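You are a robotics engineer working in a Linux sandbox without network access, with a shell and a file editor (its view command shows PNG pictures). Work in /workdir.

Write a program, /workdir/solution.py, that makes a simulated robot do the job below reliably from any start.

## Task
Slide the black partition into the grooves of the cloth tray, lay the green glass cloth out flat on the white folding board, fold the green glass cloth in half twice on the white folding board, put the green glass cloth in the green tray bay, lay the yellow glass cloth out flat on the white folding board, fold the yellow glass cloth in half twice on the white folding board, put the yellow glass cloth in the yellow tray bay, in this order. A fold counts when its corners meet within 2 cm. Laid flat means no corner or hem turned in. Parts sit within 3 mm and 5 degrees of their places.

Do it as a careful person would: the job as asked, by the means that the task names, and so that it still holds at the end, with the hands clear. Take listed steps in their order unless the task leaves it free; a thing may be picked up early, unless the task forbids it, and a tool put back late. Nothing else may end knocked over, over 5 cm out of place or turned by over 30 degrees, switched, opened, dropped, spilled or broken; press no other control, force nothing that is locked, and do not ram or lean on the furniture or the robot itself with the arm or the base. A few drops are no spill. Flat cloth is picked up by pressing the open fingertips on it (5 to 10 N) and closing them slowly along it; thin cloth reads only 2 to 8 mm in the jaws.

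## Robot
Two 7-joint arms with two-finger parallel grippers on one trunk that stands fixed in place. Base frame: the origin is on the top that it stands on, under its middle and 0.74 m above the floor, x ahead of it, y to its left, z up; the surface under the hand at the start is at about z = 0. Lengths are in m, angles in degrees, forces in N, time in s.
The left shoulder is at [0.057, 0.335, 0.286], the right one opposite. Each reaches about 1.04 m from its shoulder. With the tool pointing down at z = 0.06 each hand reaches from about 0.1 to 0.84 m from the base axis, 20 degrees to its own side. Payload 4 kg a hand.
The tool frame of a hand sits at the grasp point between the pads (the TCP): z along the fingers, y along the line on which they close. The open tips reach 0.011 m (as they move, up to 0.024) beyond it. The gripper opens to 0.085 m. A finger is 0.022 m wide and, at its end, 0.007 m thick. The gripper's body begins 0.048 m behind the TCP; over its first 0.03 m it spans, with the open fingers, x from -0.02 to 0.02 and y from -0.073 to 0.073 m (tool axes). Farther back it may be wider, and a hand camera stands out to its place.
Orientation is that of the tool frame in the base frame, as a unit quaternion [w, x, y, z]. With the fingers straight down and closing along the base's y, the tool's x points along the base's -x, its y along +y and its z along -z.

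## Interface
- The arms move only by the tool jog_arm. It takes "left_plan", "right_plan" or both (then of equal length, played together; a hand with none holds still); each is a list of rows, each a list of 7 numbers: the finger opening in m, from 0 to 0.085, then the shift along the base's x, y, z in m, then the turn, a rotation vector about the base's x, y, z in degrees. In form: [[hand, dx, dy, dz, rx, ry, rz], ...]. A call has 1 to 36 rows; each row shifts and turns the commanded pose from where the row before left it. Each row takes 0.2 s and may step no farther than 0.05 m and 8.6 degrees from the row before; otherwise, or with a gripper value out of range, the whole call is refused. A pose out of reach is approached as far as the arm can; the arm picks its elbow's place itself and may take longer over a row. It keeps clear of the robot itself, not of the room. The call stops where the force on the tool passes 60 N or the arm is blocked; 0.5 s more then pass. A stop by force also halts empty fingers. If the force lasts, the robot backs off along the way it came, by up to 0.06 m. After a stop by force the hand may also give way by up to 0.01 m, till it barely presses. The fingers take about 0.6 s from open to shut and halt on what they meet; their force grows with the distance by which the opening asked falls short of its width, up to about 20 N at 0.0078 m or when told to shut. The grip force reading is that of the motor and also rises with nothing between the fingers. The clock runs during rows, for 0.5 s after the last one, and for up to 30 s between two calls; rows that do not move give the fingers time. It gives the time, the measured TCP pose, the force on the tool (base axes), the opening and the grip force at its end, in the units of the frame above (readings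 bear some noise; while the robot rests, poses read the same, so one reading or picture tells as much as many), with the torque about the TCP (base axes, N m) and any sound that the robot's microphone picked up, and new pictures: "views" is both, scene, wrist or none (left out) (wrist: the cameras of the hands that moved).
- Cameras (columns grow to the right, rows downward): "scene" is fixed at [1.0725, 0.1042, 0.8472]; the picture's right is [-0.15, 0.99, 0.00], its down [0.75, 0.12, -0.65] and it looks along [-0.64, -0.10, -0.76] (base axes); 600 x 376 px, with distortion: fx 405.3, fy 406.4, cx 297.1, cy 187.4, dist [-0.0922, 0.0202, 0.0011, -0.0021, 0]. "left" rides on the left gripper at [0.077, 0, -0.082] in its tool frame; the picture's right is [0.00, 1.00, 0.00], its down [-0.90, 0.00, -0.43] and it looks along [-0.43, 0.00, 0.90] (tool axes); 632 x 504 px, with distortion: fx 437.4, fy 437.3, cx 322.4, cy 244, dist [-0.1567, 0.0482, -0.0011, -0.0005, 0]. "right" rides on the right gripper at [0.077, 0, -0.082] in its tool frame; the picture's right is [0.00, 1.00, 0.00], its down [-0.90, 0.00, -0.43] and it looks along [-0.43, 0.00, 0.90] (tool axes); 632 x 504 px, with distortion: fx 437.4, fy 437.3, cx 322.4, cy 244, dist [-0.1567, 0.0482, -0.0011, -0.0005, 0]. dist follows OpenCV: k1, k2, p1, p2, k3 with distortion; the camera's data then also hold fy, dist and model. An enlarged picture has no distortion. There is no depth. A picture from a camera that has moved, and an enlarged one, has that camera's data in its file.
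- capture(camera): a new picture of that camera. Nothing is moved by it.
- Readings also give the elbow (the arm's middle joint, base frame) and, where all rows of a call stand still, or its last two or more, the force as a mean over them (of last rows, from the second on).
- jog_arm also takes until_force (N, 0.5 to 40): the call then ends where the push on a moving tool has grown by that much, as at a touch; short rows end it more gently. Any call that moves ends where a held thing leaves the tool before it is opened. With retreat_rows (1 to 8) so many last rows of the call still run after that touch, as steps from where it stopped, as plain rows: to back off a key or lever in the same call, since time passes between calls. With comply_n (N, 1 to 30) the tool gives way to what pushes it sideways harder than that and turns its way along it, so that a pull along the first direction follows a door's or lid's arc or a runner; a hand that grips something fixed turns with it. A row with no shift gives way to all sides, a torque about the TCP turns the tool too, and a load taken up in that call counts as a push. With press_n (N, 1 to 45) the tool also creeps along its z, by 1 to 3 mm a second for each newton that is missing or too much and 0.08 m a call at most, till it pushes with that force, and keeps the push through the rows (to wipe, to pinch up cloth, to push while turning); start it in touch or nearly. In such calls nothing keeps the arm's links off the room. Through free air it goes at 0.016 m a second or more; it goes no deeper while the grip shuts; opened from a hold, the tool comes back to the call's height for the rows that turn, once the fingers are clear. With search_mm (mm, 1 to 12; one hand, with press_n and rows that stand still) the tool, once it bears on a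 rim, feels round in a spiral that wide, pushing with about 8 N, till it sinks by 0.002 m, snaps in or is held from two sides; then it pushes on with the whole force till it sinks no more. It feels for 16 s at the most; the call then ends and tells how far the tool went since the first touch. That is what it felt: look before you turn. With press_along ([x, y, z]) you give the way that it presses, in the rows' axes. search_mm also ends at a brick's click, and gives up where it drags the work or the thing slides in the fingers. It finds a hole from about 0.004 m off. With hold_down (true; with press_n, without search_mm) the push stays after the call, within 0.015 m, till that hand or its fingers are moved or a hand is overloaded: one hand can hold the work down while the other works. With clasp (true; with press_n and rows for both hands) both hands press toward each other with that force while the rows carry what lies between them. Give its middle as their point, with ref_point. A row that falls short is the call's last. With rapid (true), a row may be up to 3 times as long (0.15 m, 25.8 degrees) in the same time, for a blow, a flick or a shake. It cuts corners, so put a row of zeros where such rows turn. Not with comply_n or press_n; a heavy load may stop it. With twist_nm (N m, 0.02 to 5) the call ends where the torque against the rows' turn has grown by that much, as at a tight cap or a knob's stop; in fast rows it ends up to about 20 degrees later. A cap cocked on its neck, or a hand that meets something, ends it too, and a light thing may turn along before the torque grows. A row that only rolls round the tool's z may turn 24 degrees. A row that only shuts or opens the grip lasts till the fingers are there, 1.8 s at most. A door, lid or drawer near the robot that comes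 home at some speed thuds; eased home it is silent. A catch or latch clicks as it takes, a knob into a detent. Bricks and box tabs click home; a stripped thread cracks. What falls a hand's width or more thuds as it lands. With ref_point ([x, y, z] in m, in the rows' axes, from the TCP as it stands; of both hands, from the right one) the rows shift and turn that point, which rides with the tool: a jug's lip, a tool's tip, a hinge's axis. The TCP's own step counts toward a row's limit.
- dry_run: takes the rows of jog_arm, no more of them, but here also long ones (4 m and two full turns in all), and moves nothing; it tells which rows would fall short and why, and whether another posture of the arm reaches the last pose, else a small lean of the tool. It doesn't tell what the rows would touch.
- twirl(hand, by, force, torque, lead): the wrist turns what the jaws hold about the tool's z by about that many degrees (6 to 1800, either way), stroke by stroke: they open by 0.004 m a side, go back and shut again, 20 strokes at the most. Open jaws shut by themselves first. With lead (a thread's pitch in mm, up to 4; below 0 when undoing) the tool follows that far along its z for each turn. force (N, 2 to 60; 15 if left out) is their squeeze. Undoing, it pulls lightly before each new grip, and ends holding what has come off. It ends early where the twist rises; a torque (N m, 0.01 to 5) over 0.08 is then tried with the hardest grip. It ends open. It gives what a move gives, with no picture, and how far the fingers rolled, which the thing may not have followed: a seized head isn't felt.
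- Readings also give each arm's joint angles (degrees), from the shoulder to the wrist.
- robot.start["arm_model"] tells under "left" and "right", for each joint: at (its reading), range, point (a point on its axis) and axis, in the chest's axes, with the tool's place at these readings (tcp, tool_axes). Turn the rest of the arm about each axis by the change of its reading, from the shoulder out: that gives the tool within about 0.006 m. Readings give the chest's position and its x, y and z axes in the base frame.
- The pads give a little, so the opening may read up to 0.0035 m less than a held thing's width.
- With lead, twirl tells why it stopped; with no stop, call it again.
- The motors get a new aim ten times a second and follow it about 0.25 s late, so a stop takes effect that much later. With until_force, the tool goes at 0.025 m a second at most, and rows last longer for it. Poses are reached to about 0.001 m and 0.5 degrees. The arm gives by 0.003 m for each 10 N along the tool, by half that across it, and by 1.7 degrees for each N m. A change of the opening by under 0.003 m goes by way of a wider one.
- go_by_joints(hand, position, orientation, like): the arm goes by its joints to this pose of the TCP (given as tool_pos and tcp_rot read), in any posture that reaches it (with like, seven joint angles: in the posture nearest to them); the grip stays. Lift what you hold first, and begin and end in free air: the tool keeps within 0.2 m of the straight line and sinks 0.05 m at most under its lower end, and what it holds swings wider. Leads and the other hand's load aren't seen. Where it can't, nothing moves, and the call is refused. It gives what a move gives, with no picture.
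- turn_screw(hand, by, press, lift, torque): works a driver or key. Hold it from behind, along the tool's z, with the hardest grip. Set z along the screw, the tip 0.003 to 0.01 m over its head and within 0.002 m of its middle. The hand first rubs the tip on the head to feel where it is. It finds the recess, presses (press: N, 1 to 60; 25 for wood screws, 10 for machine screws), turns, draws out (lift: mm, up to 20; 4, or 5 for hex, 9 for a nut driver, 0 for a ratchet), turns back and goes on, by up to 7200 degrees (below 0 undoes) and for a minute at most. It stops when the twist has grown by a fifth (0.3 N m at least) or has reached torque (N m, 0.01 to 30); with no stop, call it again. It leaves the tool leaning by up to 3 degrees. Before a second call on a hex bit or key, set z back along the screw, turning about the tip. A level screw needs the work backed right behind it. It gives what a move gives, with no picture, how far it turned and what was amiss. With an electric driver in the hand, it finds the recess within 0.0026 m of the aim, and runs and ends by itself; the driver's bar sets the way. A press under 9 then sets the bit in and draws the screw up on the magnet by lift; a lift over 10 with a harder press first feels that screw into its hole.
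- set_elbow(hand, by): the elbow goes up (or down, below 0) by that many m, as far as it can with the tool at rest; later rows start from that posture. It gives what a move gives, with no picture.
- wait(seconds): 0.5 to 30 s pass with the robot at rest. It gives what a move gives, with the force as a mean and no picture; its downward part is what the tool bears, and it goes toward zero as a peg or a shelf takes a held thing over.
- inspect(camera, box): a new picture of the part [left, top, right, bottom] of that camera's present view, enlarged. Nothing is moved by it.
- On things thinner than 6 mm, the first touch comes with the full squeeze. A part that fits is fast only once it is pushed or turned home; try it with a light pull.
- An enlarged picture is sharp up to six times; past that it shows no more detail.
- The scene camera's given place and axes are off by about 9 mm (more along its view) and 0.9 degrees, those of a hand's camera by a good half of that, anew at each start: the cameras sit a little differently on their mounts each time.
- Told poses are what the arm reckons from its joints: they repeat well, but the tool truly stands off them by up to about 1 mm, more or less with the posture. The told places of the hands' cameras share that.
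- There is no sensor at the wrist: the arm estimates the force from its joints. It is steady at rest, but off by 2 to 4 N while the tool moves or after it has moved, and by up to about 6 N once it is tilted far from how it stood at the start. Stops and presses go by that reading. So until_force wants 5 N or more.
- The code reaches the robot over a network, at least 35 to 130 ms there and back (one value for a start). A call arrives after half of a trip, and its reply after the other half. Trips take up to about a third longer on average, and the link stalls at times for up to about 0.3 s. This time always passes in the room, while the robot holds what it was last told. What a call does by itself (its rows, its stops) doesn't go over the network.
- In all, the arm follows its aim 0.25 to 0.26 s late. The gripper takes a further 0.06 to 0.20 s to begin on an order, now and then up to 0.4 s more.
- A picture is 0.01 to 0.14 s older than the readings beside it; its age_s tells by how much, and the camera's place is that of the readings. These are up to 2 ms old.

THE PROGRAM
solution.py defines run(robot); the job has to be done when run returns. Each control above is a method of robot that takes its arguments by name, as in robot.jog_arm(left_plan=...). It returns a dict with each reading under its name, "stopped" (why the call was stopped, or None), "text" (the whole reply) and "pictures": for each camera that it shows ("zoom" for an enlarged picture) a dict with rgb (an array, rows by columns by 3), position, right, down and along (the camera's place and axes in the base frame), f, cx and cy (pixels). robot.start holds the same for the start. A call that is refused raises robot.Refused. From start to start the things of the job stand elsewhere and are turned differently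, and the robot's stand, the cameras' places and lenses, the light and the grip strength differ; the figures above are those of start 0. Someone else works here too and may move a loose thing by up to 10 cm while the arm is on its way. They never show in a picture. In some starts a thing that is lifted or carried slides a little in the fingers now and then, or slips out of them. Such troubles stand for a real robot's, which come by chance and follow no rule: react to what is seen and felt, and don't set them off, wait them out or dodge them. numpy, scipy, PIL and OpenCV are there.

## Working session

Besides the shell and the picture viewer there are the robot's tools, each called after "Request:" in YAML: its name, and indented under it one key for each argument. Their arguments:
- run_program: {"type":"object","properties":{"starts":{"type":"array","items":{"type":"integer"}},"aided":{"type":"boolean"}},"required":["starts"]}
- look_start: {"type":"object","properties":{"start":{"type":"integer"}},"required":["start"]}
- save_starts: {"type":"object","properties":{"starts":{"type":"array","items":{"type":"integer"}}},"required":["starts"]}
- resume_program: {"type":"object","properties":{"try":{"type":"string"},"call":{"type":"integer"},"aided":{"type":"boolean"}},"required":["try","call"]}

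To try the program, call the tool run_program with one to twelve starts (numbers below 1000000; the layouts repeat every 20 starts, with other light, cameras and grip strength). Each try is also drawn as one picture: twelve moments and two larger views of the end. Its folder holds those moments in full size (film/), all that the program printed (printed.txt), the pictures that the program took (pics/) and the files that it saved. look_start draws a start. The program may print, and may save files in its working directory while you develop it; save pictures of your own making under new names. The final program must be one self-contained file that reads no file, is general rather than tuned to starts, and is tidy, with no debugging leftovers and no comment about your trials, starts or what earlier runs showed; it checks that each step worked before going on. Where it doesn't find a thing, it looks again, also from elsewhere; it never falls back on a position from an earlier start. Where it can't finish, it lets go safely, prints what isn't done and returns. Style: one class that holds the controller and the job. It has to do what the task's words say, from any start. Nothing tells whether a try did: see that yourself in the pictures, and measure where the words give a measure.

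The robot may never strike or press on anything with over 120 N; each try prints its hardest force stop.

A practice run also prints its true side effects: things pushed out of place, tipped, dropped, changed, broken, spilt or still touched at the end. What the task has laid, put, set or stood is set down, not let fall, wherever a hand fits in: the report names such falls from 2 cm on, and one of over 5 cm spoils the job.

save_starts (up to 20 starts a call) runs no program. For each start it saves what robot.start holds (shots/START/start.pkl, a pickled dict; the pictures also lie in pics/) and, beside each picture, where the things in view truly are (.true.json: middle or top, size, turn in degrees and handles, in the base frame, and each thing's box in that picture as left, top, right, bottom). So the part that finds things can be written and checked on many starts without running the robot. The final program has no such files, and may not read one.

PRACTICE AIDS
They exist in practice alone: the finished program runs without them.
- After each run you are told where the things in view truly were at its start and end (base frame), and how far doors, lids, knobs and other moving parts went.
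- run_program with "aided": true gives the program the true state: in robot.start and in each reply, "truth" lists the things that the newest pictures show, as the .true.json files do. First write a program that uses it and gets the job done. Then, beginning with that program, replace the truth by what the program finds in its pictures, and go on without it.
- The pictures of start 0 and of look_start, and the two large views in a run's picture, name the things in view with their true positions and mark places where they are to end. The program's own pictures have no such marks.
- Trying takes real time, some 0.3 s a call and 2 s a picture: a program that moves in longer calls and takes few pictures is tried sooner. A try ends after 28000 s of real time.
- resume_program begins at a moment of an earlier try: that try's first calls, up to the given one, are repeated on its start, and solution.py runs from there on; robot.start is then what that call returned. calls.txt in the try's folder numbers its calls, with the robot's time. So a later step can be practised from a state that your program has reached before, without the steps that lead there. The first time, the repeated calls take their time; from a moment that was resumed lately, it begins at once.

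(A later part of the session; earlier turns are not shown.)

```bash
cd /workdir/dev; cat p4_clothsee.py p5_clothmove.py
```

```text
    # ---------------------------------------------------------------- seeing a cloth

    def surface(self, xy):
        """Height of the board or the table at this place."""
        return BOARD[2] if np.all(np.abs(self.within(self.board, xy)) < np.array(BOARD[:2]) / 2) else 0.0

    @staticmethod
    def filled(polygon, box, cell, shape):
        """The cells of a map that this polygon covers."""
        return cv2.fillPoly(np.zeros(shape, np.uint8), [np.int32(np.round((np.array(polygon) - [box[0], box[2]])[:, ::-1] / cell))], 1) > 0

    def cloth_map(self, pic, colour, box, z, cell):
        """Maps of where the picture shows this cloth, and of where it could show it; the tray is left out."""
        image, shown = self.top_view(pic, box, z, cell)
        shown &= ~self.filled(self.rectangle(self.tray, TRAY), box, cell, shown.shape)
        return self.coloured(image, colour) & shown, shown

    def outline(self, pic, colour, z=BOARD[2] + 0.0015):
        """The cloth's outline, counterclockwise with a point every millimetre; None where it is not seen."""
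        cell = 0.001
        mask = self.cloth_map(pic, colour, TABLE, z, cell)[0].astype(np.uint8)
        mask = cv2.morphologyEx(mask, cv2.MORPH_OPEN, cv2.getStructuringElement(cv2.MORPH_CROSS, (3, 3)))
        contour = max(cv2.findContours(mask, cv2.RETR_EXTERNAL, cv2.CHAIN_APPROX_NONE)[0], key=cv2.contourArea, default=None)
        if contour is None or cv2.contourArea(contour) * cell ** 2 < 0.003:
            return None
        ring = gaussian_filter1d(contour[:, 0, ::-1] * cell + [TABLE[0], TABLE[2]], 1.0, axis=0, mode="wrap")
        ring = ring if cv2.contourArea(ring.astype(np.float32), True) > 0 else ring[::-1]
        ring = np.vstack([ring, ring[:1]])
        run = np.append(0, np.cumsum(np.linalg.norm(np.diff(ring, axis=0), axis=1)))
        return np.stack([np.interp(np.arange(0, run[-1], 0.001), run, c) for c in ring.T], 1)

    @staticmethod
    def cross(a, b):
        return a[..., 0] * b[..., 1] - a[..., 1] * b[..., 0]

    @classmethod
    def straight_run(cls, points, slack):
        """How many of these points keep near a straight line."""
        for count in range(12, len(points), 3):
            if np.abs(cls.cross(points[:count] - points[0], cls.unit(points[count] - points[0]))).max() > slack + 0.02 * count / 1000:
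                return count - 3
        return len(points)

    @classmethod
    def corners(cls, ring):
        """The outline's corners: tip, the way in, both legs (ways and straight lengths), angle and bluntness."""
        ahead, behind = np.roll(ring, -12, 0) - ring, np.roll(ring, 12, 0) - ring
        angles = np.degrees(np.arctan2(cls.cross(ahead, behind), np.sum(ahead * behind, 1))) % 360
        found = []
        for k in np.flatnonzero((angles < 140) & (angles == minimum_filter1d(angles, 21, mode="wrap"))):
            sides = [ring[(k + sense * np.arange(3, min(320, len(ring) // 2))) % len(ring)] for sense in (1, -1)]
            lengths = np.array([cls.straight_run(side, 0.0015) for side in sides])
            ends = [side[:min(length, 30)] for side, length in zip(sides, lengths)]
            legs = np.array([cls.unit(end[len(end) // 2:].mean(0) - end[:len(end) // 2].mean(0)) for end in ends])
            if cls.cross(*legs) < 0.2:
                continue
            tip = ends[0].mean(0) + legs[0] * cls.cross(ends[1].mean(0) - ends[0].mean(0), legs[1]) / cls.cross(*legs)
            found.append(SimpleNamespace(tip=tip, inward=cls.unit(legs.sum(0)), legs=legs, lengths=(lengths + 3) / 1000, index=k,
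                                         angle=np.degrees(np.arccos(legs[0] @ legs[1])), blunt=np.linalg.norm(ring - tip, axis=1).min()))
        for corner in found:
            corner.merit = (np.exp(-((corner.angle - 88) / 20) ** 2) * np.exp(-(max(corner.blunt - 0.002, 0) / 0.002) ** 2)
                            * np.sqrt(min(corner.lengths.min(), 0.06) / 0.06))
        return sorted(found, key=lambda corner: -corner.merit)

    @classmethod
    def quad(cls, ring):
        """For a four-sided outline: where its sides meet (counterclockwise), and how far the cloth falls short of each place."""
        box = cv2.boxPoints(cv2.minAreaRect(ring.astype(np.float32)))
        tips = []
        for k in np.sort([np.linalg.norm(ring - corner, axis=1).argmin() for corner in box]):
            sides = [ring[(k + sense * np.arange(18, 60)) % len(ring)] for sense in (1, -1)]
            legs = [cls.unit(side[21:].mean(0) - side[:21].mean(0)) for side in sides]
            tips.append(sides[0].mean(0) + legs[0] * cls.cross(sides[1].mean(0) - sides[0].mean(0), legs[1]) / max(cls.cross(*legs), 0.5))
        return np.array(tips), np.array([np.linalg.norm(ring - tip, axis=1).min() for tip in tips])

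    @staticmethod
    def cover(ring):
        """The share of a whole cloth's area that lies within this outline."""
        return cv2.contourArea(ring.astype(np.float32)) / CLOTH ** 2

    def in_view(self, pic, points, margin=0.006):
        """Which of these places the picture shows together with their surroundings."""
        around = np.asarray(points)[:, None] + margin * np.array([[1, 0], [0, 1], [-1, 0], [0, -1]])
        return self.unhidden(pic, self.project(pic, np.concatenate([around, np.full_like(around[..., :1], BOARD[2])], -1))).all(1)

    def relief(self, pic, corner):
        """How unevenly the cloth is lit just inside a corner; a single flat layer is lit evenly."""
        steps = np.arange(0.005, 0.05, 0.002)
        patch = corner.tip + steps[:, None, None] * corner.legs[0] + steps[:, None] * corner.legs[1]
        green = self.sample(pic, patch, BOARD[2] + 0.0015)[..., 1]
        return cv2.GaussianBlur(np.log(green + 5), (0, 0), 1.2).std()

    def sample(self, pic, places, z):
        """The picture's colours at a grid of level places."""
        pixels = self.project(pic, np.concatenate([places, np.full_like(places[..., :1], z)], -1))
        return cv2.remap(pic["rgb"], pixels, None, cv2.INTER_LINEAR).astype(np.float32)

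    def sight(self, pic, colour, centre):
        """What a picture shows of the cloth near this place: its outline, its corners, and whether that is all of it."""
        ring = self.outline(pic, colour, self.surface(centre) + 0.0015)
        if ring is None:
            return None
        corners = [c for c in self.corners(ring) if self.in_view(pic, [c.tip], 0.012)[0]]
        for corner in corners:
            corner.relief = self.relief(pic, corner)
        return SimpleNamespace(colour=colour, ring=ring, centre=(ring.min(0) + ring.max(0)) / 2, cover=self.cover(ring),
                               corners=corners, whole=self.in_view(pic, ring).all())

    def find_cloth(self, colour, laid=None):
        """Looks at the whole cloth with a hand's camera; laid is the place of the board at which it was left, if known."""
        ring, seen = self.outline(self.picture("scene"), colour) if laid is None else self.at(self.board, *laid)[None], None
        for _ in range(4):
            if ring is None:
                ring = self.search(lambda pic: self.outline(pic, colour), colour + " cloth")
            near = (ring.min(0) + ring.max(0)) / 2
            if seen is None and laid is None and np.abs(self.within(self.board, near)).max() < 0.1:
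                near = self.board[:2]
            on_board = self.within(self.board, near)[1] > -BOARD[1] / 2
            hand, height, slant = ("left", 0.5 if laid is None else 0.42, 18) if on_board else ("right", 0.38, 17)
            seen = self.sight(self.view(hand, near, height, SIDE[hand] * 5, slant), colour, near)
            if seen and seen.whole:
                break
            ring = seen.ring if seen else None
        if seen is None:
            raise RuntimeError("the %s cloth was not found" % colour)
        return seen

    def overlook(self, holder, colour):
        """Looks at the cloth that this hand holds on the board: with the scene camera, or else with the other hand's."""
        if self.overseen:
            self.park()
            pic = self.close_up(self.board, (0.42, 0.46))
        else:
            free = OTHER[holder]
            watch = self.pose((0, 0, 0), SIDE[free] * 90, (0, -SIDE[free] * 42))
            watch[:3] = self.at(self.board, 0.04, SIDE[free] * 0.28, 0.38) - self.attitude(watch).apply(CAMERA)
            self.grip[free] = OPEN
            self.travel({free: watch}, rest=2)
            pic = self.picture(free)
        return self.sight(pic, colour, self.board[:2]) or SimpleNamespace(corners=[])

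    def agreement(self, hand, place, seen):
        """The share of the surroundings of this place that the hand's camera shows as they were seen before."""
        box = (place[0] - 0.06, place[0] + 0.06, place[1] - 0.06, place[1] + 0.06)
        mask, shown = self.cloth_map(self.picture(hand), seen.colour, box, self.surface(place) + 0.0015, 0.002)
        expected = self.filled(seen.ring, box, 0.002, mask.shape) & shown
        return (mask & expected).sum() / max((mask | expected).sum(), 1)

    def mismatch(self, hand, colour, outward):
        """By how much the two corners beside the ridge that this hand holds will miss each other: along their hem and across it."""
        frame, pic = np.array([*self.tips(hand)[:2], self.heading(outward)]), self.picture(hand)
        grid = np.stack(np.meshgrid(np.arange(0.055, 0.16, 0.001), np.arange(-0.05, 0.06, 0.001), indexing="ij"), -1)
        corners = []
        for side in (1, -1):
            colours = self.sample(pic, self.at(frame, grid[..., 1:], side * grid[..., :1]), BOARD[2] + 0.003)
            cells = grid[cv2.erode(np.uint8(self.coloured(colours, colour)), np.ones((3, 3))) > 0]
            if not len(cells):
                return np.full(2, CLOTH)
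            corners.append(cells[cells.sum(1) > cells.sum(1).max() - 0.01].mean(0))
        return corners[0] - corners[1]

    # ---------------------------------------------------------------- handling a cloth

    def spot(self, hand, place, way, stay=True, then=0.0):
        """A place at which a hand closes along this way, with a yaw that leaves room for a turn by so much.

        With stay, the finger to which the way points stays where it lands and the other comes to it."""
        options = self.wrap(self.heading(way) - 90, 180) + 180 * np.arange(-2, 3)
        yaw = min(options, key=lambda option: max(abs(SIDE[hand] * y - 145) for y in (option, option + then)))
        return SimpleNamespace(place=place, yaw=yaw, stay=self.unit(way) * stay)

    def lean_at(self, hand, spot):
        """How far the hand has to lean to reach this spot with both fingertips."""
        return np.hypot(*self.by_tips(hand, np.append(spot.place, 0.005), spot.yaw, way=self.way(spot.yaw))[4:])

    def has_room(self, hand, spot, opening=BITE):
        """Whether the hand reaches this spot and its fingers, so far open, come down clear of the tray and the stand."""
        span = spot.place + np.linspace(-1, 1, 7)[:, None] * (opening / 2 + 0.015) * self.way(spot.yaw + 90)
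        gaps = [(np.abs(self.within(frame, span)) - np.array(size[:2]) / 2).max(1).min()
                for frame, size in ((self.tray, TRAY), (self.stand, STAND)) if frame is not None]
        return self.lean_at(hand, spot) < 28 and min(gaps) > 0.016 and spot.place[0] > 0.17 and SIDE[hand] * spot.place[1] > -0.22

    def splay(self, places):
        """For hands at these places, the leans that keep their wrists and cameras apart; of two close ones the left stays upright."""
        middle = np.mean(list(places.values()), 0)
        half = max(np.linalg.norm(middle - place) for place in places.values())
        return {h: self.unit(middle - place) * np.clip(320 * (0.1 - half), 0, 18) * (1 - SIDE[h] * (half < 0.06)) for h, place in places.items()}

    def touching(self, spots):
        """The poses in which the fingertips nearly touch at these spots."""
        leans = self.splay({h: spot.place for h, spot in spots.items()})
        if len(spots) == 2 and spots["left"].place[1] - spots["right"].place[1] < 0.1:
            near = min(spots, key=lambda h: spots[h].place[0])
            way = self.way(spots[near].yaw)
            leans[near] = max(np.linalg.norm(leans[near]), 12) * way * np.sign(way @ (spots[near].place - self.shoulder[near][:2]))
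        return {h: self.by_tips(h, np.append(spot.place, self.surface(spot.place) + 0.004), spot.yaw, leans[h], self.way(spot.yaw))
                for h, spot in spots.items()}

    def land(self, spots, opening, seen):
        """Brings the fingertips down to their spots, unless the cloth turns out not to lie as it was seen."""
        self.grip.update({h: opening for h in spots})
        down = self.touching(spots)
        return (self.travel({h: pose + [0, 0, 0.055, 0, 0, 0] for h, pose in down.items()}, height=0.1, rest=2)
                and all(self.agreement(h, spot.place, seen) > 0.5 for h, spot in spots.items())
                and (self.move({h: [pose] for h, pose in down.items()}, step=0.025) or not self.now["stopped"]))

    def press(self, drifts, rows, force=6.0, opening=None, turn=0.0):
        """Presses the fingertips down; then, over so many rows, each hand drifts and turns so far and the jaws go to this opening."""
        widths = {h: np.linspace(self.grip[h], self.grip[h] if opening is None else opening, rows + 1) for h in drifts}
        self.jog({h: [[self.grip[h]] + [0] * 6] * 4 + [[width, *np.divide(drift, rows), 0, 0, 0, turn / rows] for width in widths[h][1:]]
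                  for h, drift in drifts.items()}, press_n=force)
        for h in drifts:
            self.grip[h], self.pressed[h] = widths[h][-1], force

    def pinch(self, spots, seen, opening=BITE, gathered=0.016, rows=2, force=6.0, lead=0.0):
        """Pinches cloth up: gathers it to a ridge of this width while pressing, eases off, and shuts on the ridge.

        With lead, the right hand first gathers so much alone, which raises all layers under the left one."""
        if not (all(self.has_room(h, spot, opening) for h, spot in spots.items()) and self.land(spots, opening, seen)):
            return False
        if lead:
            self.press({"right": np.zeros(2)}, 3, force, opening - lead)
        self.press({h: spot.stay * (opening - gathered) / 2 for h, spot in spots.items()}, rows, force, gathered)
        self.lift(spots, 0.0016)
        self.set_grip(spots, 0.0, 1)
        for h, spot in spots.items():
            self.load[h] = SimpleNamespace(cloth=True, opening=opening, stay=spot.stay @ self.way(spot.yaw + 90))
        self.lift(spots, 0.02, step=0.01)
        return all(self.now[h + "_opening"] > 0.00155 for h in spots)

    def inward(self, hand):
        """The way from a pinching hand to the finger that stayed; nothing if both moved."""
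        return self.load[hand].stay * self.way(self.where(hand)[3] + 90)

    def put_down(self, hands=HANDS):
        """Sets pinched cloth down and opens the fingers while they press, which draws the ridge flat again.

        The fingers come down slanting inward, so that the loose tip is wiped outward and not under."""
        hands = [h for h in hands if self.load[h]]
        if not hands:
            return
        if max(self.tips(h)[2] for h in hands) > 0.07:
            if not any(self.holds(h) for h in hands):
                return self.let_go(hands, 0.03)
            self.carry([self.together(hands, self.at(self.board, -0.05, 0), 0.035)], step=0.025)
        inward = {h: self.inward(h) for h in hands}
        spots = {h: SimpleNamespace(place=self.tips(h)[:2] + 0.02 * inward[h], yaw=self.where(h)[3]) for h in hands}
        self.move({h: [pose] for h, pose in self.touching(spots).items()}, step=0.012)
        opening = max(self.load[h].opening for h in hands) + 0.004
        self.press({h: -inward[h] * (opening / 2 + 0.023) for h in hands}, 4, opening=opening)
        self.load.update({h: None for h in hands})
        self.lift(hands, 0.06)

    def together(self, hands, middle, z, turn=0.0, tilt=(0.0, 0.0), wider=0.0):
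        """Poses that take the hands as one: the middle of their fingertips to this place, turned about it and tilted."""
        centre = np.mean([self.tips(h)[:2] for h in hands], 0)
        arms = {h: self.tips(h)[:2] - centre for h in hands}
        places = {h: middle + self.way(self.heading(arm) + turn) * (np.linalg.norm(arm) + wider / 2) for h, arm in arms.items()}
        tilting, poses = Rotation.from_rotvec([tilt[1], -tilt[0], 0], degrees=True), {}
        for h, lean in self.splay(places).items():
            pose = self.pose((0, 0, 0), self.where(h)[3] + turn, lean)
            pose = self.as_pose(pose[:3], tilting * self.attitude(pose), pose[3])
            poses[h] = self.by_tips(h, np.append(places[h], z), pose[3], pose[4:])
        return poses

    def carry(self, stations, **options):
        """Takes the hands through these stations; tells whether nothing stopped them and they still hold the cloth."""
        self.move({h: [station[h] for station in stations] for h in stations[0]}, **options)
        return all(self.holds(h) for h in stations[0]) and ("until_force" in options or not self.now["stopped"])

    def hang(self, hands, place, z, turn=0.0):
        """Lifts the cloth off and brings it over this place."""
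        start = np.mean([self.tips(h)[:2] for h in hands], 0)
        return self.carry([self.together(hands, start + (place - start) * gone, z * high, turn * gone)
                           for gone, high in ((0.1, 0.5), (0.3, 0.9), (0.65, 1), (1, 1))], step=0.035, rest=1)

    def drape(self, hands, end, z, tilt=0.0):
        """Trails the hanging cloth down until the fingertips are at this place and height."""
        start = np.mean([self.tips(h) for h in hands], 0)
        back = self.unit(start[:2] - end)
        return self.carry([self.together(hands, start[:2] + (end - start[:2]) * gone, z + (start[2] - z) * high, 0, back * tilt * gone)
                           for gone, high in ((0.27, 0.8), (0.55, 0.54), (0.82, 0.23), (1, 0))], step=0.025)

    def draw_over_edge(self, hands, length, end, z, tilt=0.0):
        """Lets the end of the hanging cloth down past the table's far edge and draws the cloth back over it.

        The edge wipes the trailing corners straight. The fingertips end at this (x, y) of the board."""
        if self.edge is None:
            return self.drape(hands, self.at(self.board, *end), z, tilt)
        start = self.within(self.board, np.mean([self.tips(h) for h in hands], 0))
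        beyond = self.edge + 0.025 + 0.12 * length
        path = [(beyond, length + 0.03), (beyond, 0.6 * length), (self.edge - 0.25 * length, 0.4 * length),
                (self.edge - 0.7 * length, max(0.22 * length, z)), (end[0], z)]
        return self.carry([self.together(hands, self.at(self.board, x, np.interp(x, (end[0], beyond), (end[1], start[1]))), height,
                                         tilt=tilt * self.way(self.board[2])) for x, height in path], step=0.028)
```

```bash
cd /workdir/dev; cat p6_flat.py
```

```text
    # ---------------------------------------------------------------- laying a cloth flat

    def corner_spot(self, hand, corner, then=0.0):
        """A pinch along a corner's diagonal, with both fingers on the cloth; a little askew where the hand then reaches better."""
        ways = {skew: self.way(self.heading(corner.inward) + skew) for skew in (0, 10, -10, 20, -20)}
        spots = {skew: self.spot(hand, corner.tip + 0.018 * corner.inward + BITE / 2 * way, way, then=then) for skew, way in ways.items()}
        return spots[min(spots, key=lambda skew: max(self.lean_at(hand, spots[skew]), 12) + 0.5 * abs(skew))]

    def hem_spot(self, hand, seen, corner, leg, along, inset=0.012, **options):
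        """A pinch along one of a corner's hems, so far from its tip."""
        ends = seen.ring[(corner.index + (1, -1)[leg] * (int(1000 * along) + np.array([-20, 20]))) % len(seen.ring)]
        way = self.unit(ends[1] - ends[0])
        return self.spot(hand, ends.mean(0) + inset * self.way(self.heading(way) + (90, -90)[leg]), way, **options)

    @staticmethod
    def lies_free(corner):
        """Whether a corner is a square one with long, straight hems, as a single layer has them."""
        return corner.merit > 0.4 and corner.lengths.min() > 0.08

    def grasp_spot(self, hand, seen, corner):
        """A corner that lies free is taken along its diagonal, any other by its longer hem."""
        then = self.wrap(self.board[2] - self.heading(corner.inward))
        if self.lies_free(corner) or corner.lengths.max() < 0.045:
            return self.corner_spot(hand, corner, then)
        return self.hem_spot(hand, seen, corner, int(corner.lengths.argmax()), 0.043, then=then)

    def trail(self, hand):
        """Hangs the cloth from one hand and draws it out across the board, toward the robot."""
        side, yaw = SIDE[hand], self.where(hand)[3]
        goals = yaw + self.wrap(self.board[2] - self.heading(self.inward(hand))) + 360 * np.arange(-1, 2)
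        goal = side * np.clip(min(side * goals, key=lambda y: abs(y - 180)), 60, 270)
        return (self.hang([hand], self.at(self.board, 0.12, -0.045 - side * 0.03), 0.36, goal - yaw)
                and self.draw_over_edge([hand], 0.33, (-0.145, -0.03 + side * 0.07), 0.032))

    def hang_across(self, x, y, z, span=0.0):
        """Hangs the cloth from both hands, side by side and at least this far apart, over this place of the board."""
        apart, top = (self.tips("left") - self.tips("right"))[:2], self.at(self.board, x, y)
        held = self.hang(HANDS, top, z, self.wrap(self.board[2] + 90 - self.heading(apart)))
        if held and span > np.linalg.norm(apart) + 0.002:
            held = self.carry([self.together(HANDS, top, z, wider=min(span - np.linalg.norm(apart), 0.06))], step=0.005, until_force=6)
        return held

    def lay_by_corners(self, sense):
        """Lays the cloth, held at two neighbouring corners, on the middle of the board; sense is the way it is drawn along x."""
        if sense < 0 and self.hang_across(0.1, 0, 0.26, 0.18):
            self.draw_over_edge(HANDS, 0.23, (-0.078, 0), 0.032)
        if sense > 0 and self.hang_across(-0.2, 0, 0.26, 0.18):
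            self.drape(HANDS, self.at(self.board, 0.09, 0), 0.032)
        self.put_down()

    def hem_odds(self, seen, a, b):
        """How likely it is that these corners of the outline are the two ends of one of the cloth's hems."""
        hem = b.tip - a.tip
        if not (0.215 < np.linalg.norm(hem) < 0.3 and min(a.legs[0] @ self.unit(hem), -b.legs[1] @ self.unit(hem)) > 0.88):
            return 0.0
        along = (b.index - a.index) % len(seen.ring) / 1000
        return 1 / (1 + np.exp(47 * abs(along - CLOTH) + 13 * (a.relief + b.relief) - 0.8 * np.log(a.merit * b.merit) - 4.3))

    def lay_by_pair(self, seen, skip):
        """Takes the two best neighbouring corners and lays the cloth out by them; tells whether there were any."""
        options = []
        for a, b in itertools.permutations([c for c in seen.corners if c.merit > 0.1], 2):
            odds = self.hem_odds(seen, a, b)
            for sense, ends in ((-1, (a, b)), (1, (b, a))):
                turn = self.wrap(self.board[2] + sense * 90 - self.heading(b.tip - a.tip))
                if odds > np.interp(seen.cover, (0.42, 0.56, 0.75), (1, 0.3, 0.02)) and abs(turn) < 110:
                    spots = {h: self.corner_spot(h, c, turn) for h, c in zip(HANDS, ends)}
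                    if all(self.has_room(h, spot) for h, spot in spots.items()):
                        options.append((odds - abs(turn) / 900 - 0.1 * (sense > 0), sense, spots))
        if not options:
            return False
        options.sort(key=lambda option: -option[0])
        _, sense, spots = options[skip % min(len(options), 3)]
        if self.pinch(spots, seen):
            self.lay_by_corners(sense)
        self.put_down()
        return True

    def can_join(self, holder, spot):
        """Whether the other hand can pinch at this spot without the arms crossing."""
        ahead, aside = self.within((*self.tips(holder)[:2], self.board[2]), spot.place)
        return self.has_room(OTHER[holder], spot) and SIDE[holder] * aside < 0.3 * abs(ahead)

    def lay_with_neighbour(self, holder, seen, single):
        """Lays the cloth out by the held corner and by a free one whose hem runs to it; tells whether there was one.

        Unless that corner is known to be a single layer, it is taken by this hem, clear of what may lie on it."""
        free = OTHER[holder]
        for corner in seen.corners:
            back = self.tips(holder)[:2] - corner.tip
            leg = int(np.argmax(corner.legs @ back))
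            likely = corner.merit > 0.2 if single else corner.merit > 0.55 and corner.lengths.min() > 0.055
            if likely and 0.16 < np.linalg.norm(back) < 0.265 and corner.legs[leg] @ self.unit(back) > 0.88:
                then = self.wrap(self.board[2] + SIDE[holder] * 90 - self.heading(back))
                spot = self.corner_spot(free, corner, then) if single else self.hem_spot(free, seen, corner, leg, 0.043, then=then)
                if self.can_join(holder, spot):
                    if self.pinch({free: spot}, seen):
                        self.lay_by_corners(-1)
                    return True
        return False

    def open_out(self, holder, seen, tail, least):
        """Takes a hem near the trailing corner as well and doubles the cloth askew, which lays a neighbour of the held corner bare.

        Tells whether a hem of at least this length lay free for that."""
        free, side, back = OTHER[holder], SIDE[holder], self.tips(holder)[:2] - tail.tip
        for leg in np.argsort(-side * tail.legs @ self.way(self.board[2] + 90)):
            spot = self.hem_spot(free, seen, tail, leg, np.clip(tail.lengths[leg] - 0.035, 0.07, 0.1), stay=False, then=-side * 90)
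            if (np.linalg.norm(back) > 0.265 and tail.merit > 0.3 and tail.lengths[leg] > least
                    and tail.legs[leg] @ self.unit(back) < 0.89 and self.can_join(holder, spot)):
                if (self.pinch({free: spot}, seen) and self.hang_across(-0.15, side * 0.015, 0.26)
                        and self.drape(HANDS, self.at(self.board, 0.125, side * 0.015), 0.032)):
                    self.put_down([free])
                    self.lay_with_neighbour(holder, self.overlook(holder, seen.colour), True)
                return True
        return False

    def first_grasp(self, seen, skip):
        """A hand and a spot at which to take the cloth up: by a corner, or else by its edge."""
        hands = HANDS if self.within(self.board, seen.centre)[1] > 0.03 else HANDS[::-1]
        options = [[(h, self.grasp_spot(h, seen, corner)) for h in hands] for corner in seen.corners]
        for point in sorted(seen.ring[::40], key=lambda p: np.linalg.norm(p - self.board[:2])):
            inward = self.unit(seen.centre - point)
            options.append([(h, self.spot(h, point + 0.044 * inward, inward)) for h in hands])
        options = [fit[0] for fit in ([grasp for grasp in option if self.has_room(*grasp)] for option in options) if fit]
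        if not options:
            raise RuntimeError("the %s cloth lies out of reach" % seen.colour)
        return options[skip % len(options)]

    def unfurl(self, seen, skip):
        """Trails the cloth by one corner after another until the other hand finds a hem by which to open it out."""
        hand, spot = self.first_grasp(seen, skip)
        for least in (0.1, 0.085, 0.05):
            if not (self.pinch({hand: spot}, seen) and self.trail(hand)):
                break
            held, seen = self.tips(hand)[:2], self.overlook(hand, seen.colour)
            if not seen.corners:
                break
            tail = max(seen.corners, key=lambda c: (c.merit + 0.05) * np.exp(np.linalg.norm(c.tip - held) / 0.03))
            if self.lay_with_neighbour(hand, seen, False) or self.open_out(hand, seen, tail, least):
                break
            self.put_down()
            if self.has_room(OTHER[hand], self.grasp_spot(OTHER[hand], seen, tail)):
                hand = OTHER[hand]
            spot = self.grasp_spot(hand, seen, tail)
        self.put_down()

    def square(self, seen):
        """The quad's corners (far right, far left, near left, near right), how far each is blunted, and the sides."""
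        tips, short = self.quad(seen.ring)
        first = int(np.argmax(self.within(self.board, tips) @ [1, -1]))
        tips, short = np.roll(tips, -first, 0), np.roll(short, -first)
        return tips, short, np.linalg.norm(np.roll(tips, -1, 0) - tips, axis=1)

    def sharpness(self, seen):
        """The merits of the four corners of a cloth that lies nearly open; nothing for one that is turned in."""
        tips, short, _ = self.square(seen)
        return [max([c.merit for c in seen.corners if np.linalg.norm(c.tip - tip) < 0.014 and gap < 0.009], default=0.0)
                for tip, gap in zip(tips, short)]

    def drag(self, seen, sense):
        """Pulls the cloth a little way by its far or its near corners, which draws out wrinkles and sets it straight."""
        tips = self.square(seen)[0]
        x = sense * (0.112 + max(sense * self.within(self.board, tips.mean(0))[0] + 0.018, 0.0))
        spots = {h: SimpleNamespace(place=tips[k] + 0.035 * self.unit(tips.mean(0) - tips[k]), yaw=SIDE[h] * 90)
                 for h, k in zip(HANDS, (1, 0) if sense > 0 else (2, 3))}
        if all(self.has_room(h, spot, 0.0) for h, spot in spots.items()) and self.land(spots, 0.0, seen):
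            self.press({h: self.at(self.board, x, SIDE[h] * 0.1135) - spot.place for h, spot in spots.items()}, 8, 5)
            self.lift(HANDS, 0.04)

    def lay_flat(self, colour):
        """Works on the cloth until it lies flat on the board; gives what was seen of it last."""
        drags = unfurled = stuck = 0
        cover = -1.0
        while self.now["clock"] < PATIENCE:
            seen = self.find_cloth(colour)
            tips, short, sides = self.square(seen)
            local, nearly = self.within(self.board, tips), seen.cover > 0.82 and sides.min() > 0.2
            if nearly:
                sharp, centred = min(self.sharpness(seen)) > 0.2, np.abs(local).max() < 0.17
                slack = max(CLOTH - sides.min(), (1 - seen.cover) * CLOTH)
                if sharp and centred and slack < (0.01 if drags < 2 else 0.015):
                    return seen
                if drags < 2 + sharp and short.max() < 0.011 and sides.min() > 0.235 and (sharp or slack > 0.01 or not drags):
                    far_slack = sides[2] - sides[0]
                    self.drag(seen, np.sign(far_slack) if abs(far_slack) > 0.006 and not drags else -1 if local[:, 0].mean() > 0 else 1)
                    drags += 1
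                    continue
            stuck = stuck + 1 if -0.1 < seen.cover - cover < (0.02 if nearly else 0.06) else 0
            drags, cover = 0, seen.cover
            if stuck > (8 if nearly else 3) or not self.lay_by_pair(seen, stuck // 2 if nearly else stuck):
                self.unfurl(seen, unfurled // 2)
                unfurled, cover = unfurled + 1, -1.0
        raise RuntimeError("the %s cloth could not be laid flat" % colour)
```

```bash
cd /workdir/dev; cat p7_fold.py p8_job.py; echo ------; cat run_final.txt; echo -----; cat build.sh rb.sh e28.py r9.py; echo ----; cat hooks.py
```

```text
    # ---------------------------------------------------------------- folding

    def points(self, seen):
        """The very tips of a four-sided outline, in the order that square() has."""
        tips, found = self.square(seen)[0], []
        for k, tip in enumerate(tips):
            out = self.unit(self.unit(tip - tips[k - 1]) + self.unit(tip - tips[(k + 1) % 4]))
            found.append(seen.ring[np.argmax(seen.ring @ out - (np.linalg.norm(seen.ring - tip, axis=1) > 0.03))] + 0.0028 * out)
        return np.array(found)

    def has_shape(self, seen, shares, slack):
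        """Whether the outline fills a rectangle with these shares of the cloth's side, as it does when the layers' corners meet."""
        sides = np.sort(cv2.minAreaRect(seen.ring.astype(np.float32))[1])
        return np.all(np.abs(sides - CLOTH * np.array(shares)) < slack) and seen.cover * CLOTH ** 2 > 0.8 * sides.prod()

    def square_up(self, seen):
        """Stretches a flat cloth that lies askew along its shorter diagonal; tells whether it needed that."""
        tips = self.points(seen)
        ends, other = sorted(([1, 3], [2, 0]), key=lambda ends: np.linalg.norm(np.subtract(*tips[ends])))
        short_by = np.linalg.norm(np.subtract(*tips[other])) - np.linalg.norm(np.subtract(*tips[ends]))
        way = self.unit(np.subtract(*tips[ends]))
        spots = {h: SimpleNamespace(place=tips[k] - SIDE[h] * 0.035 * way, yaw=SIDE[h] * 90) for h, k in zip(HANDS, ends)}
        if short_by < 0.007:
            return False
        if self.land(spots, 0.0, seen):
            self.press({h: SIDE[h] * way * min(short_by, 0.018) for h in HANDS}, 4, 10)
            self.lift(HANDS, 0.04)
        return True

    def shift(self, seen, way, place, turn):
        """Presses on the folded cloth at two spots along this way, and slides it to this place of the board, turning it so far."""
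        spot = self.spot("left", self.square(seen)[0].mean(0), way, then=turn)
        if not self.land({"left": spot}, 0.08, seen):
            return False
        self.press({"left": self.at(self.board, *place) - spot.place}, 14, 5, turn=turn)
        self.lift(["left"], 0.05)
        return True

    def lift_ridge(self, seen, line, yaws, inset, *pinching):
        """Pinches the cloth at both ends of a line (x, y, heading) and lifts it until its halves slope down to either side."""
        local = self.within(line, seen.ring)
        crossing = local[np.argsort(np.abs(local[:, 1]))[:48], 0]
        ends = {h: np.median(crossing[SIDE[h] * (crossing - crossing.mean()) >= 0]) - SIDE[h] * inset for h in HANDS}
        spots = {h: SimpleNamespace(place=self.at(line, ends[h], 0), yaw=line[2] + yaw, stay=np.zeros(2)) for h, yaw in zip(HANDS, yaws)}
        return self.pinch(spots, seen, *pinching) and self.lift(HANDS, 0.03, rest=1)

    def lay_doubled(self, y, tilt):
        """Lifts the ridge until both halves hang together, and lays them down with the spine toward the robot."""
        middle, apart = np.mean([self.tips(h)[:2] for h in HANDS], 0), (self.tips("left") - self.tips("right"))[:2]
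        turn = self.wrap(self.board[2] + 90 - self.heading(apart))
        stations = [self.together(HANDS, middle + gone * (self.at(self.board, 0.13, y) - middle), 0.165, gone * turn, wider=gone * 0.003)
                    for gone in np.linspace(0, 1, 2 + int(abs(turn) / 14))]
        if not (self.carry(stations, step=0.03) and self.draw_over_edge(HANDS, CLOTH / 2, (0.0, y), 0.014, tilt)):
            return False
        self.slip_off(HANDS)
        return True

    def slip_off(self, hands):
        """Opens the fingers and draws them off the spine along their length, so that they don't roll it."""
        self.set_grip(hands, 0.022)
        self.load.update({h: None for h in hands})
        self.move({h: [self.in_reach(h, self.backed(self.where(h), 0.06))] for h in hands}, step=0.02)

    def fold_once(self, seen):
        """Doubles the flat cloth, unless the ridge turns out to be off its middle."""
        tips = self.points(seen)
        left, right = tips[[1, 2]].mean(0), tips[[0, 3]].mean(0)
        line = np.array([*(left + right) / 2, self.heading(left - right)])
        return (self.lift_ridge(seen, line, (0, -180), 0.011, BITE, 0.006, 5, 9.0)
                and max(abs(self.mismatch(h, seen.colour, SIDE[h] * self.way(line[2]))[0]) for h in HANDS) < 0.015
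                and self.lay_doubled(0.0, 30))

    def fold_twice(self, seen):
        """Doubles the doubled cloth, unless the ridge turns out to be off its middle; one that lies astray is only set straight."""
        tips = self.points(seen)
        line = np.array([*tips[:2].mean(0), self.heading(tips[1] - tips[0]) - 90])
        if abs(line[2] - self.board[2]) > 12 or np.linalg.norm(self.within(self.board, line) - (0.115, 0)) > 0.035:
            self.shift(seen, self.way(line[2] + 90), (0.05, 0), self.board[2] - line[2])
            return False
        return (self.lift_ridge(seen, line, (180, -180), 0.023, *self.bite2) and self.now["left_opening"] > 0.003
                and np.linalg.norm(self.mismatch("left", seen.colour, self.way(line[2]))) < 0.028
                and self.lay_doubled(-0.06, 40))

    def fold_up(self, colour):
        """One go at laying the cloth out and folding it twice; gives the folded cloth as seen, or None."""
        seen = self.lay_flat(colour)
        if self.square_up(seen):
            seen = self.find_cloth(colour)
        if not (self.has_shape(seen, (1, 1), 0.04) and self.fold_once(seen)):
            return None
        seen = self.find_cloth(colour, (0.05, 0))
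        for _ in range(4):
            if not self.has_shape(seen, (0.5, 1), 0.03):
                break
            folded = self.fold_twice(seen)
            self.put_down()
            seen = self.find_cloth(colour, (0.05, -0.06 * folded))
        return seen if self.has_shape(seen, (0.5, 0.5), 0.04) else None

    # ---------------------------------------------------------------- storing

    def bay(self, colour):
        """The frame of this colour's bay; its y points away from the board."""
        return np.array([*self.at(self.tray, BAY_OFFSET if colour == "green" else -BAY_OFFSET, 0), self.wrap(self.tray[2], 180)])

    def before_bay(self, colour):
        """The place of the board from which a cloth is drawn into its bay."""
        return np.clip(self.within(self.board, self.bay(colour))[0], -0.085, 0.085), 0.03

    def turn_to_tray(self, seen):
        """Slides the folded cloth in front of its bay, turning its spine from the robot to the tray."""
        tips = self.square(seen)[0]
        spine = self.heading(tips[2] + tips[3] - tips[0] - tips[1])
        return self.shift(seen, self.way(spine + 45), self.before_bay(seen.colour), self.wrap(self.board[2] + 90 - spine))

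    def slide_into_bay(self, seen):
        """Pinches a pleat in the folded cloth's spine, which faces the tray, and draws the cloth over the wall into its bay.

        Tells whether it got as far as the wall."""
        tips = self.square(seen)[0]
        inward = self.unit(tips[0] + tips[3] - tips[1] - tips[2])
        spot = self.spot("left", tips[1:3].mean(0) + self.scoop[0] * inward, self.way(self.heading(inward) + 90), stay=False)
        if not (self.pinch({"left": spot}, seen, *self.scoop[1:]) and self.now["left_opening"] > 0.0031):
            self.put_down()
            return False
        self.follow_tray()
        bay = self.bay(seen.colour)
        turn = self.wrap(bay[2] - 90 - self.heading(inward))
        path = ((-0.17, 0.04), (-0.135, 0.058), (-0.05, 0.058), (0.02, 0.035), (0.072, 0.022), (0.066, 0.01))
        self.carry([self.together(["left"], self.at(bay, 0, y), z, turn) for y, z in path], step=0.02)
        got = self.within(bay, self.tips("left"))[1]
        self.spread_pleat()
        return got > -0.05

    def spread_pleat(self):
        self.press({"left": np.zeros(2)}, 4, 5, self.load["left"].opening)
        self.load["left"] = None
        self.lift(["left"], 0.08)

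    def is_on_wall(self, colour):
        """Whether some of the cloth lies on the wall between its bay and the board."""
        bay = self.bay(colour)
        pic = self.view("left", self.at(bay, 0, -TRAY[1] / 2), 0.3, 180)
        wall = self.at(bay, np.linspace(-0.08, 0.08, 80)[:, None, None], np.linspace(0.001, 0.003, 5)[:, None] - TRAY[1] / 2)
        return self.coloured(self.sample(pic, wall, TRAY[2]), colour).mean() > 0.1

    def draw_in(self, colour):
        """Presses on a cloth that lies partly in its bay and draws it farther in."""
        bay, self.grip["left"] = self.bay(colour), 0.06
        down = self.by_tips("left", self.at(bay, 0, -0.045, TRAY_FLOOR + 0.01), bay[2] + 90)
        if self.travel({"left": down + [0, 0, 0.07, 0, 0, 0]}):
            self.move({"left": [down]}, step=0.005, until_force=6)
            self.press({"left": 0.03 * self.way(bay[2] + 90)}, 4)
            self.lift(["left"], 0.08)

    def store(self, seen):
        """Puts the folded cloth into its bay; tells whether it is seen to lie there."""
        colour, turned = seen.colour, False
        self.follow_tray()
        for _ in range(6):
            if not turned:
                turned = self.turn_to_tray(seen)
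            elif self.slide_into_bay(seen):
                break
            seen = self.find_cloth(colour, self.before_bay(colour))
            if not self.has_shape(seen, (0.5, 0.5), 0.045):
                return False
        else:
            return False
        for _ in range(5):
            if not self.is_on_wall(colour):
                return True
            self.draw_in(colour)
        return False

    # ---------------------------------------------------------------- the job

    scoop = (0.011, 0.046, 0.014, 4, 9.0)
    bite2 = (0.058, 0.009, 5, 12.0, 0.02)

    def free_hands(self):
        """Sets down whatever the hands hold."""
        for h in HANDS:
            if self.load[h] and not self.load[h].cloth:
                self.set_plate_down(h)
        self.put_down()

    def persist(self, step, tries, failure):
        """Repeats a step until it tells that it worked."""
        for _ in range(tries):
            worked = False
            with contextlib.suppress(self.robot.Refused):
                worked = step()
            self.free_hands()
            if worked:
                return
        raise RuntimeError(failure)

    def do_cloth(self, colour):
        def attempt():
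            seen = self.fold_up(colour)
            return seen is not None and self.store(seen)

        self.persist(attempt, 10, "the %s cloth could not be folded and stored" % colour)

    def work(self):
        """Does the job; where it can't, it lets go and says what is left."""
        left = ["fitting the partition", "the green cloth", "the yellow cloth"]
        try:
            self.persist(self.calibrate, 3, "the board and the tray could not be measured")
            self.persist(self.fit_partition, 6, "the partition did not go into the grooves")
            for colour in ("green", "yellow"):
                del left[0]
                self.do_cloth(colour)
            left.clear()
        except RuntimeError as trouble:
            print("Stopped: %s." % trouble)
        finally:
            self.free_hands()
            self.park()
            print("Not done: %s." % ", ".join(left) if left else "The partition is fitted and both cloths lie folded in their bays.")
------


def run(robot):
    ClothJob(robot).work()
-----
#!/bin/bash
cd /workdir; cat dev/p[0-9]_*.py dev/hooks.py dev/$1.py > solution.py; python3 -m py_compile solution.py; date
#!/bin/bash
cd /workdir; cat dev/p[0-9]_*.py dev/hooks.py dev/resume_state.py dev/$1.py > solution.py; python3 -m py_compile solution.py; date
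def run(robot):
    s = Dev(robot); s.cap = 800; guarded(s, lambda s: s.work())
class V(Dev):
    colour = 'yellow'
def body(s):
    seen = s.find_cloth('yellow')
    s.fold_once(seen)
    seen = s.find_cloth('yellow', (0.05, 0)); s.trace = True
    s.say('fold2 ->', s.fold_twice(seen)); s.gaps('fold2')
def run(robot):
    s = resumed(robot, V); s.cap = 385; guarded(s, body)
----


import time, pickle, traceback
np.set_printoptions(precision=4, suppress=True, linewidth=220)
class Cap(BaseException): pass
class Dev(ClothJob):
    cap = 400; colour = 'green'
    def __init__(s, robot):
        outer = s
        class R:
            def __getattr__(_, n):
                v = getattr(robot, n)
                if not callable(v) or n == 'Refused': return v
                def call(**kw):
                    r = v(**kw)
                    if r.get('truth'): outer.truth = r['truth']; outer.known.update({t['name']: t for t in r['truth']})
                    if n in ('go_by_joints', 'set_elbow'): outer.log('STRAIGHTEN', n[:3], kw['hand'][0]); outer.log('joints', np.int32(outer.now[kw['hand'] + '_joint angles']), '->', np.int32(r[kw['hand'] + '_joint angles']), r['clock'])
                    return r
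                return call
        s.known = {t['name']: t for t in robot.start.get('truth') or []}
        super().__init__(R()); s.t0 = time.time(); s.f = open('log.txt', 'w'); s.npic = 0; s.truth = robot.start.get('truth')
    def log(s, *a): print('[%.0f t=%.1f]' % (time.time() - s.t0, s.now['clock']), *a, file=s.f, flush=True)
    def say(s, *a): s.log('SAY', *a)
    def jog(s, plans, **kw):
        if s.now['clock'] > s.cap and not any(s.load.values()): raise Cap()
        ok = super().jog(plans, **kw)
        extra = [l for l in s.now['text'].split('\n') if not l.startswith(('left_', 'right_', 'clock', 'chest', 'left joints', 'right joints', 'stops so far'))]
        if extra: s.log('NOTE', extra)
        s.log('  jog', len(next(iter(plans.values()))), {k: v for k, v in kw.items()}, *[(h[0], np.round(s.where(h), 3).tolist(), 'F', s.now[h + '_ft_force'], 'o', s.now[h + '_opening'], 'T', s.now[h + '_torque'], 'j', np.int32(s.now[h + '_joint angles']).tolist(), 'el', np.round(s.now[h + '_elbow'], 2).tolist()) for h in plans])
        return ok
    def keep(s, pic):
        s.npic += 1; s.log('  pic', s.npic, pic['camera'])
        pickle.dump(dict(pic, rgb=cv2.imencode('.png', pic['rgb'])[1], truth=s.truth, poses={h: s.where(h) for h in HANDS}, grip=dict(s.grip), clock=s.now['clock'], board=s.board, tray=s.tray, stand=s.stand), open('p%03d.pkl' % s.npic, 'wb'))
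        return pic
    def picture(s, camera): return s.keep(super().picture(camera))
    def close_up(s, frame, size): return s.keep(super().close_up(frame, size))
    def thing(s, name): return next((x for n, x in s.known.items() if n.startswith(name)), {})
    def cloth(s, colour): return np.array(s.thing(colour + ' glass').get('own_corners', np.zeros((4, 3))))
    def index(s):
        G = np.array([[0.607, -0.248, 0.311], [0.609, -0.178, 0.338], [0.601, -0.212, 0.342], [0.593, -0.241, 0.347], [0.584, -0.223, 0.319], [0.482, -0.175, 0.215], [0.576, -0.194, 0.321], [0.607, -0.227, 0.359], [0.581, -0.248, 0.372], [0.536, -0.244, 0.285], [0.563, -0.243, 0.297], [0.604, -0.205, 0.33], [0.614, -0.227, 0.35], [0.617, -0.251, 0.359], [0.588, -0.19, 0.328], [0.563, -0.236, 0.372], [0.497, -0.204, 0.239], [0.48, -0.259, 0.272], [0.604, -0.222, 0.323], [0.546, -0.236, 0.279]])
        return int(np.argmin(np.linalg.norm(G[:, :2] - s.thing('green glass')['centre'][:2], axis=1)))
    def tag(s, name): s.log('TAG', name, s.npic)
    def note(s, name): s.close_up(s.board, (0.6, 0.7)); s.tag(name)
    def fit(s, model, guess, spread, spans):
        x, share = ClothJob.fit(model, guess, spread, spans); s.log('fit', x, round(share, 2)); return x, share
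    def calibrate(s):
        ok = super().calibrate()
        if s.known and s.board is not None: s.say('calib', ok, 'board', np.round((s.board[:2] - s.thing('white')['top'][:2]) * 1000, 1), 'tray', np.round((s.tray[:2] - s.thing('cloth tray')['centre'][:2]) * 1000, 1), 'edge', s.edge and round(s.edge, 3), 'overseen', s.overseen)
        return ok
    def find_partition(s):
        p = super().find_partition(); s.say('plate', p.frame, 'standing' if p.standing else 'tilt %.0f' % p.tilt, round(p.share, 2), s.thing('partition').get('centre')); return p
    def fit_partition(s):
        ok = super().fit_partition(); s.say('partition', ok, s.thing('partition').get('centre')); return ok
    def slide_in(s, shift):
        ok = super().slide_in(shift); s.say('slid', ok, s.now['left_opening']); return ok
    def sight(s, pic, colour, centre):
        s.tag('look'); s.last_seen = seen = super().sight(pic, colour, centre); return seen
    def agreement(s, hand, place, seen):
        a = super().agreement(hand, place, seen); s.log('agreement', hand, round(a, 2)); s.tag('hover')
        if a < 0.6: s.say('low agreement', round(a, 2))
        return a
    def pinch(s, spots, seen, *a):
        ok = super().pinch(spots, seen, *a); s.say('pinch' if ok else 'MISS', *['%s%.1f' % (h[0], 1000 * s.now[h + '_opening']) for h in spots]); return ok
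    trace = False
    def press(s, drifts, *a, **k):
        super().press(drifts, *a, **k)
        if s.trace: s.probe('pressed', ['left'])
    def mismatch(s, hand, *a):
        r = super().mismatch(hand, *a); s.tag('ridge'); s.say('mis', hand[0], np.round(r * 1000, 1)); return r
    def square_up(s, seen):
        s.colour = seen.colour; s.probe('flat'); t = s.points(seen); s.say('diag %.1f' % (1000 * (np.linalg.norm(t[1] - t[3]) - np.linalg.norm(t[0] - t[2])))); return super().square_up(seen)
    def fold_once(s, seen): s.probe('square'); return super().fold_once(seen)
    def fold_twice(s, seen): s.probe('strip'); s.gaps('fold1', seen); return super().fold_twice(seen)
    def lift_ridge(s, seen, line, *a):
        s.say('line', np.round(1000 * s.within(s.board, line), 1), round(line[2] - s.board[2], 1)); ok = super().lift_ridge(seen, line, *a); s.probe('ridge'); return ok
    def lay_doubled(s, *a):
        s.doubling = True; ok = super().lay_doubled(*a); s.doubling = False; s.probe('released'); return ok
    doubling = False
    def draw_over_edge(s, *a):
        if s.doubling: s.probe('turned')
        return super().draw_over_edge(*a)
    def slip_off(s, hands): s.probe('laid', hands); return super().slip_off(hands)
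    def spread_pleat(s): s.probe('laid', ['left']); return super().spread_pleat()
    def follow_tray(s):
        if s.load['left'] and s.load['left'].cloth: s.probe('scooped', ['left'])
        return super().follow_tray()
    def is_on_wall(s, colour):
        r = super().is_on_wall(colour); s.tag('hung'); s.probe('bay'); s.gaps('bay'); s.say('on wall', r); return r
    def closely(s, seen, corner):
        t = s.square(seen)[0]; s.view('left', t[corner] + 0.03 * s.unit(t.mean(0) - t[corner]), 0.2, 180, 12); s.tag('close')
    def open_out(s, holder, seen, tail, least):
        s.say('tail d%.0f m%.2f a%.0f' % (1000 * np.linalg.norm(tail.tip - s.tips(holder)[:2]), tail.merit, tail.angle), (tail.lengths * 1000).astype(int)); return super().open_out(holder, seen, tail, least)
    def can_join(s, holder, spot):
        r = super().can_join(holder, spot); s.say('join' if r else 'NOJOIN', np.int32(1000 * s.within(s.board, spot.place))); return r
    def lay_with_neighbour(s, holder, seen, single):
        if single: s.say('apex?', [(int(1000 * np.linalg.norm(c.tip - s.tips(holder)[:2])), round(c.merit, 1)) for c in seen.corners if c.merit > 0.1])
        return super().lay_with_neighbour(holder, seen, single)
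    def hem_odds(s, seen, a, b):
        r = super().hem_odds(seen, a, b)
        if r > 0.02: s.log('odds', np.int32(1000 * s.within(s.board, a.tip)), np.int32(1000 * s.within(s.board, b.tip)), round(r, 2))
        return r
    def lay_by_corners(s, sense): s.say('lay', sense); return super().lay_by_corners(sense)
    def drag(s, seen, sense): s.say('drag', sense); return super().drag(seen, sense)
    def find_cloth(s, colour, *a):
        s.colour = colour; seen = super().find_cloth(colour, *a); t = s.thing(colour + ' glass'); out = ['%s %.2f/%s' % (colour[0], seen.cover, t.get('lies_open'))]
        if seen.cover > 0.8:
            tips, short, sides = s.square(seen); out += [np.round(sides * 1000).astype(int), np.round(short * 1000).astype(int), np.round(s.sharpness(seen), 1)]
            if t: out += ['in', [int(1000 * cv2.pointPolygonTest(seen.ring.astype(np.float32), tuple(map(float, q)), True)) for q in (min(s.cloth(colour)[:, :2], key=lambda q: np.linalg.norm(q - tip)) for tip in tips)]]
        s.say(*out); return seen
    def gaps(s, name, seen=None):
        c = s.cloth(s.colour); d = np.linalg.norm(c[:, None] - c[None], axis=2); ext = np.round(np.sort(cv2.minAreaRect(seen.ring.astype(np.float32))[1]) * 1000).astype(int) if seen else ''
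        if name == 'fold1':
            k = 1 + int(np.argmin(d[0, 1:])); r = [i for i in range(1, 4) if i != k]
            pairs = [sorted(p, key=lambda i: c[i, 2]) for p in ((0, k), r)]
            s.say(name, ext, [np.round((c[b] - c[a]) * 1000).astype(int).tolist() for a, b in pairs])
        else:
            c = c[np.argsort(c[:, 2])]; s.say(name, ext, 'max %.0f' % (d.max() * 1000), np.round((c - c.mean(0)) * 1000).astype(int).tolist())
    def turn_to_tray(s, seen): s.gaps('fold2', seen); s.probe('fold2'); s.closely(seen, 1); return super().turn_to_tray(seen)
    def slide_into_bay(s, seen): s.gaps('round', seen); s.probe('round'); return super().slide_into_bay(seen)
def guarded(s, body):
    try: body(s); s.say('END')
    except Cap: s.say('CAP')
    except Exception as e: s.say('ERROR', repr(e)); s.log(traceback.format_exc())
def probe(s, name, cams=(), size=(0.5, 0.5)):
    if not s.known: return
    s.close_up((*s.at(s.board, 0.03, 0.15 * (name == 'bay' or name == 'laid' and len(cams) == 1)), s.board[2]), size); s.tag('hung')
    for c in cams: s.picture(c); s.tag('hung')
    c = s.cloth(s.colour); loc = np.c_[s.within(s.board, c), c[:, 2]]
    s.say('P', name, ' '.join('%d:(%.0f %.0f %.0f)' % (k, *(1000 * q)) for k, q in enumerate(loc)), '|', *['%s(%.0f %.0f %.0f)o%.1f' % (h[0], *1000 * s.within(s.board, s.tips(h)), 1000 * s.tips(h)[2], 1000 * s.now[h + '_opening']) for h in HANDS if s.tips(h)[2] < 0.225])
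Dev.probe = probe
```

```bash
cd /workdir/dev; cat says.sh; ls -d /workdir/runs/* 2>/dev/null | tail -30; ls /workdir
```

```text
#!/bin/bash
# usage: says.sh runnum [t0 [t1]]
for d in $(ls -d /workdir/runs/$1_start* | sort -V); do echo -n "== ${d##*start}: "; awk -v a=${2:-0} -v b=${3:-99999} '/ SAY | NOTE |STRAIGHTEN/{t=$2; sub(/t=/,"",t); sub(/\]/,"",t); if (t+0>=a && t+0<=b) {$1="";$2=int(t); print}}' $d/log.txt | grep -v "changed by as much" | sed 's/ SAY//; s/hand out of reach, approached as far as the arm can//; s/; the commanded pose is now the measured one//; s/  */ /g' | cut -c1-170 | tr '\n' ';'; echo; done
/workdir/runs/038_start124
/workdir/runs/038_start125
/workdir/runs/038_start126
/workdir/runs/038_start127
/workdir/runs/038_start128
/workdir/runs/038_start129
/workdir/runs/038_start130
/workdir/runs/038_start131
/workdir/runs/040_start130
/workdir/runs/041_start130
/workdir/runs/042_start130
/workdir/runs/043_start130
/workdir/runs/044_start130
/workdir/runs/045_start130
/workdir/runs/046_start130
/workdir/runs/047_start130
/workdir/runs/048_start129
/workdir/runs/048_start200
/workdir/runs/048_start201
/workdir/runs/048_start202
/workdir/runs/048_start203
/workdir/runs/048_start204
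/workdir/runs/048_start205
/workdir/runs/048_start206
/workdir/runs/048_start207
/workdir/runs/048_start208
/workdir/runs/048_start211
/workdir/runs/048_start216
/workdir/runs/049_start130
/workdir/runs/050_start130
__pycache__
dev
pics
runs
shots
solution.py
start0
```

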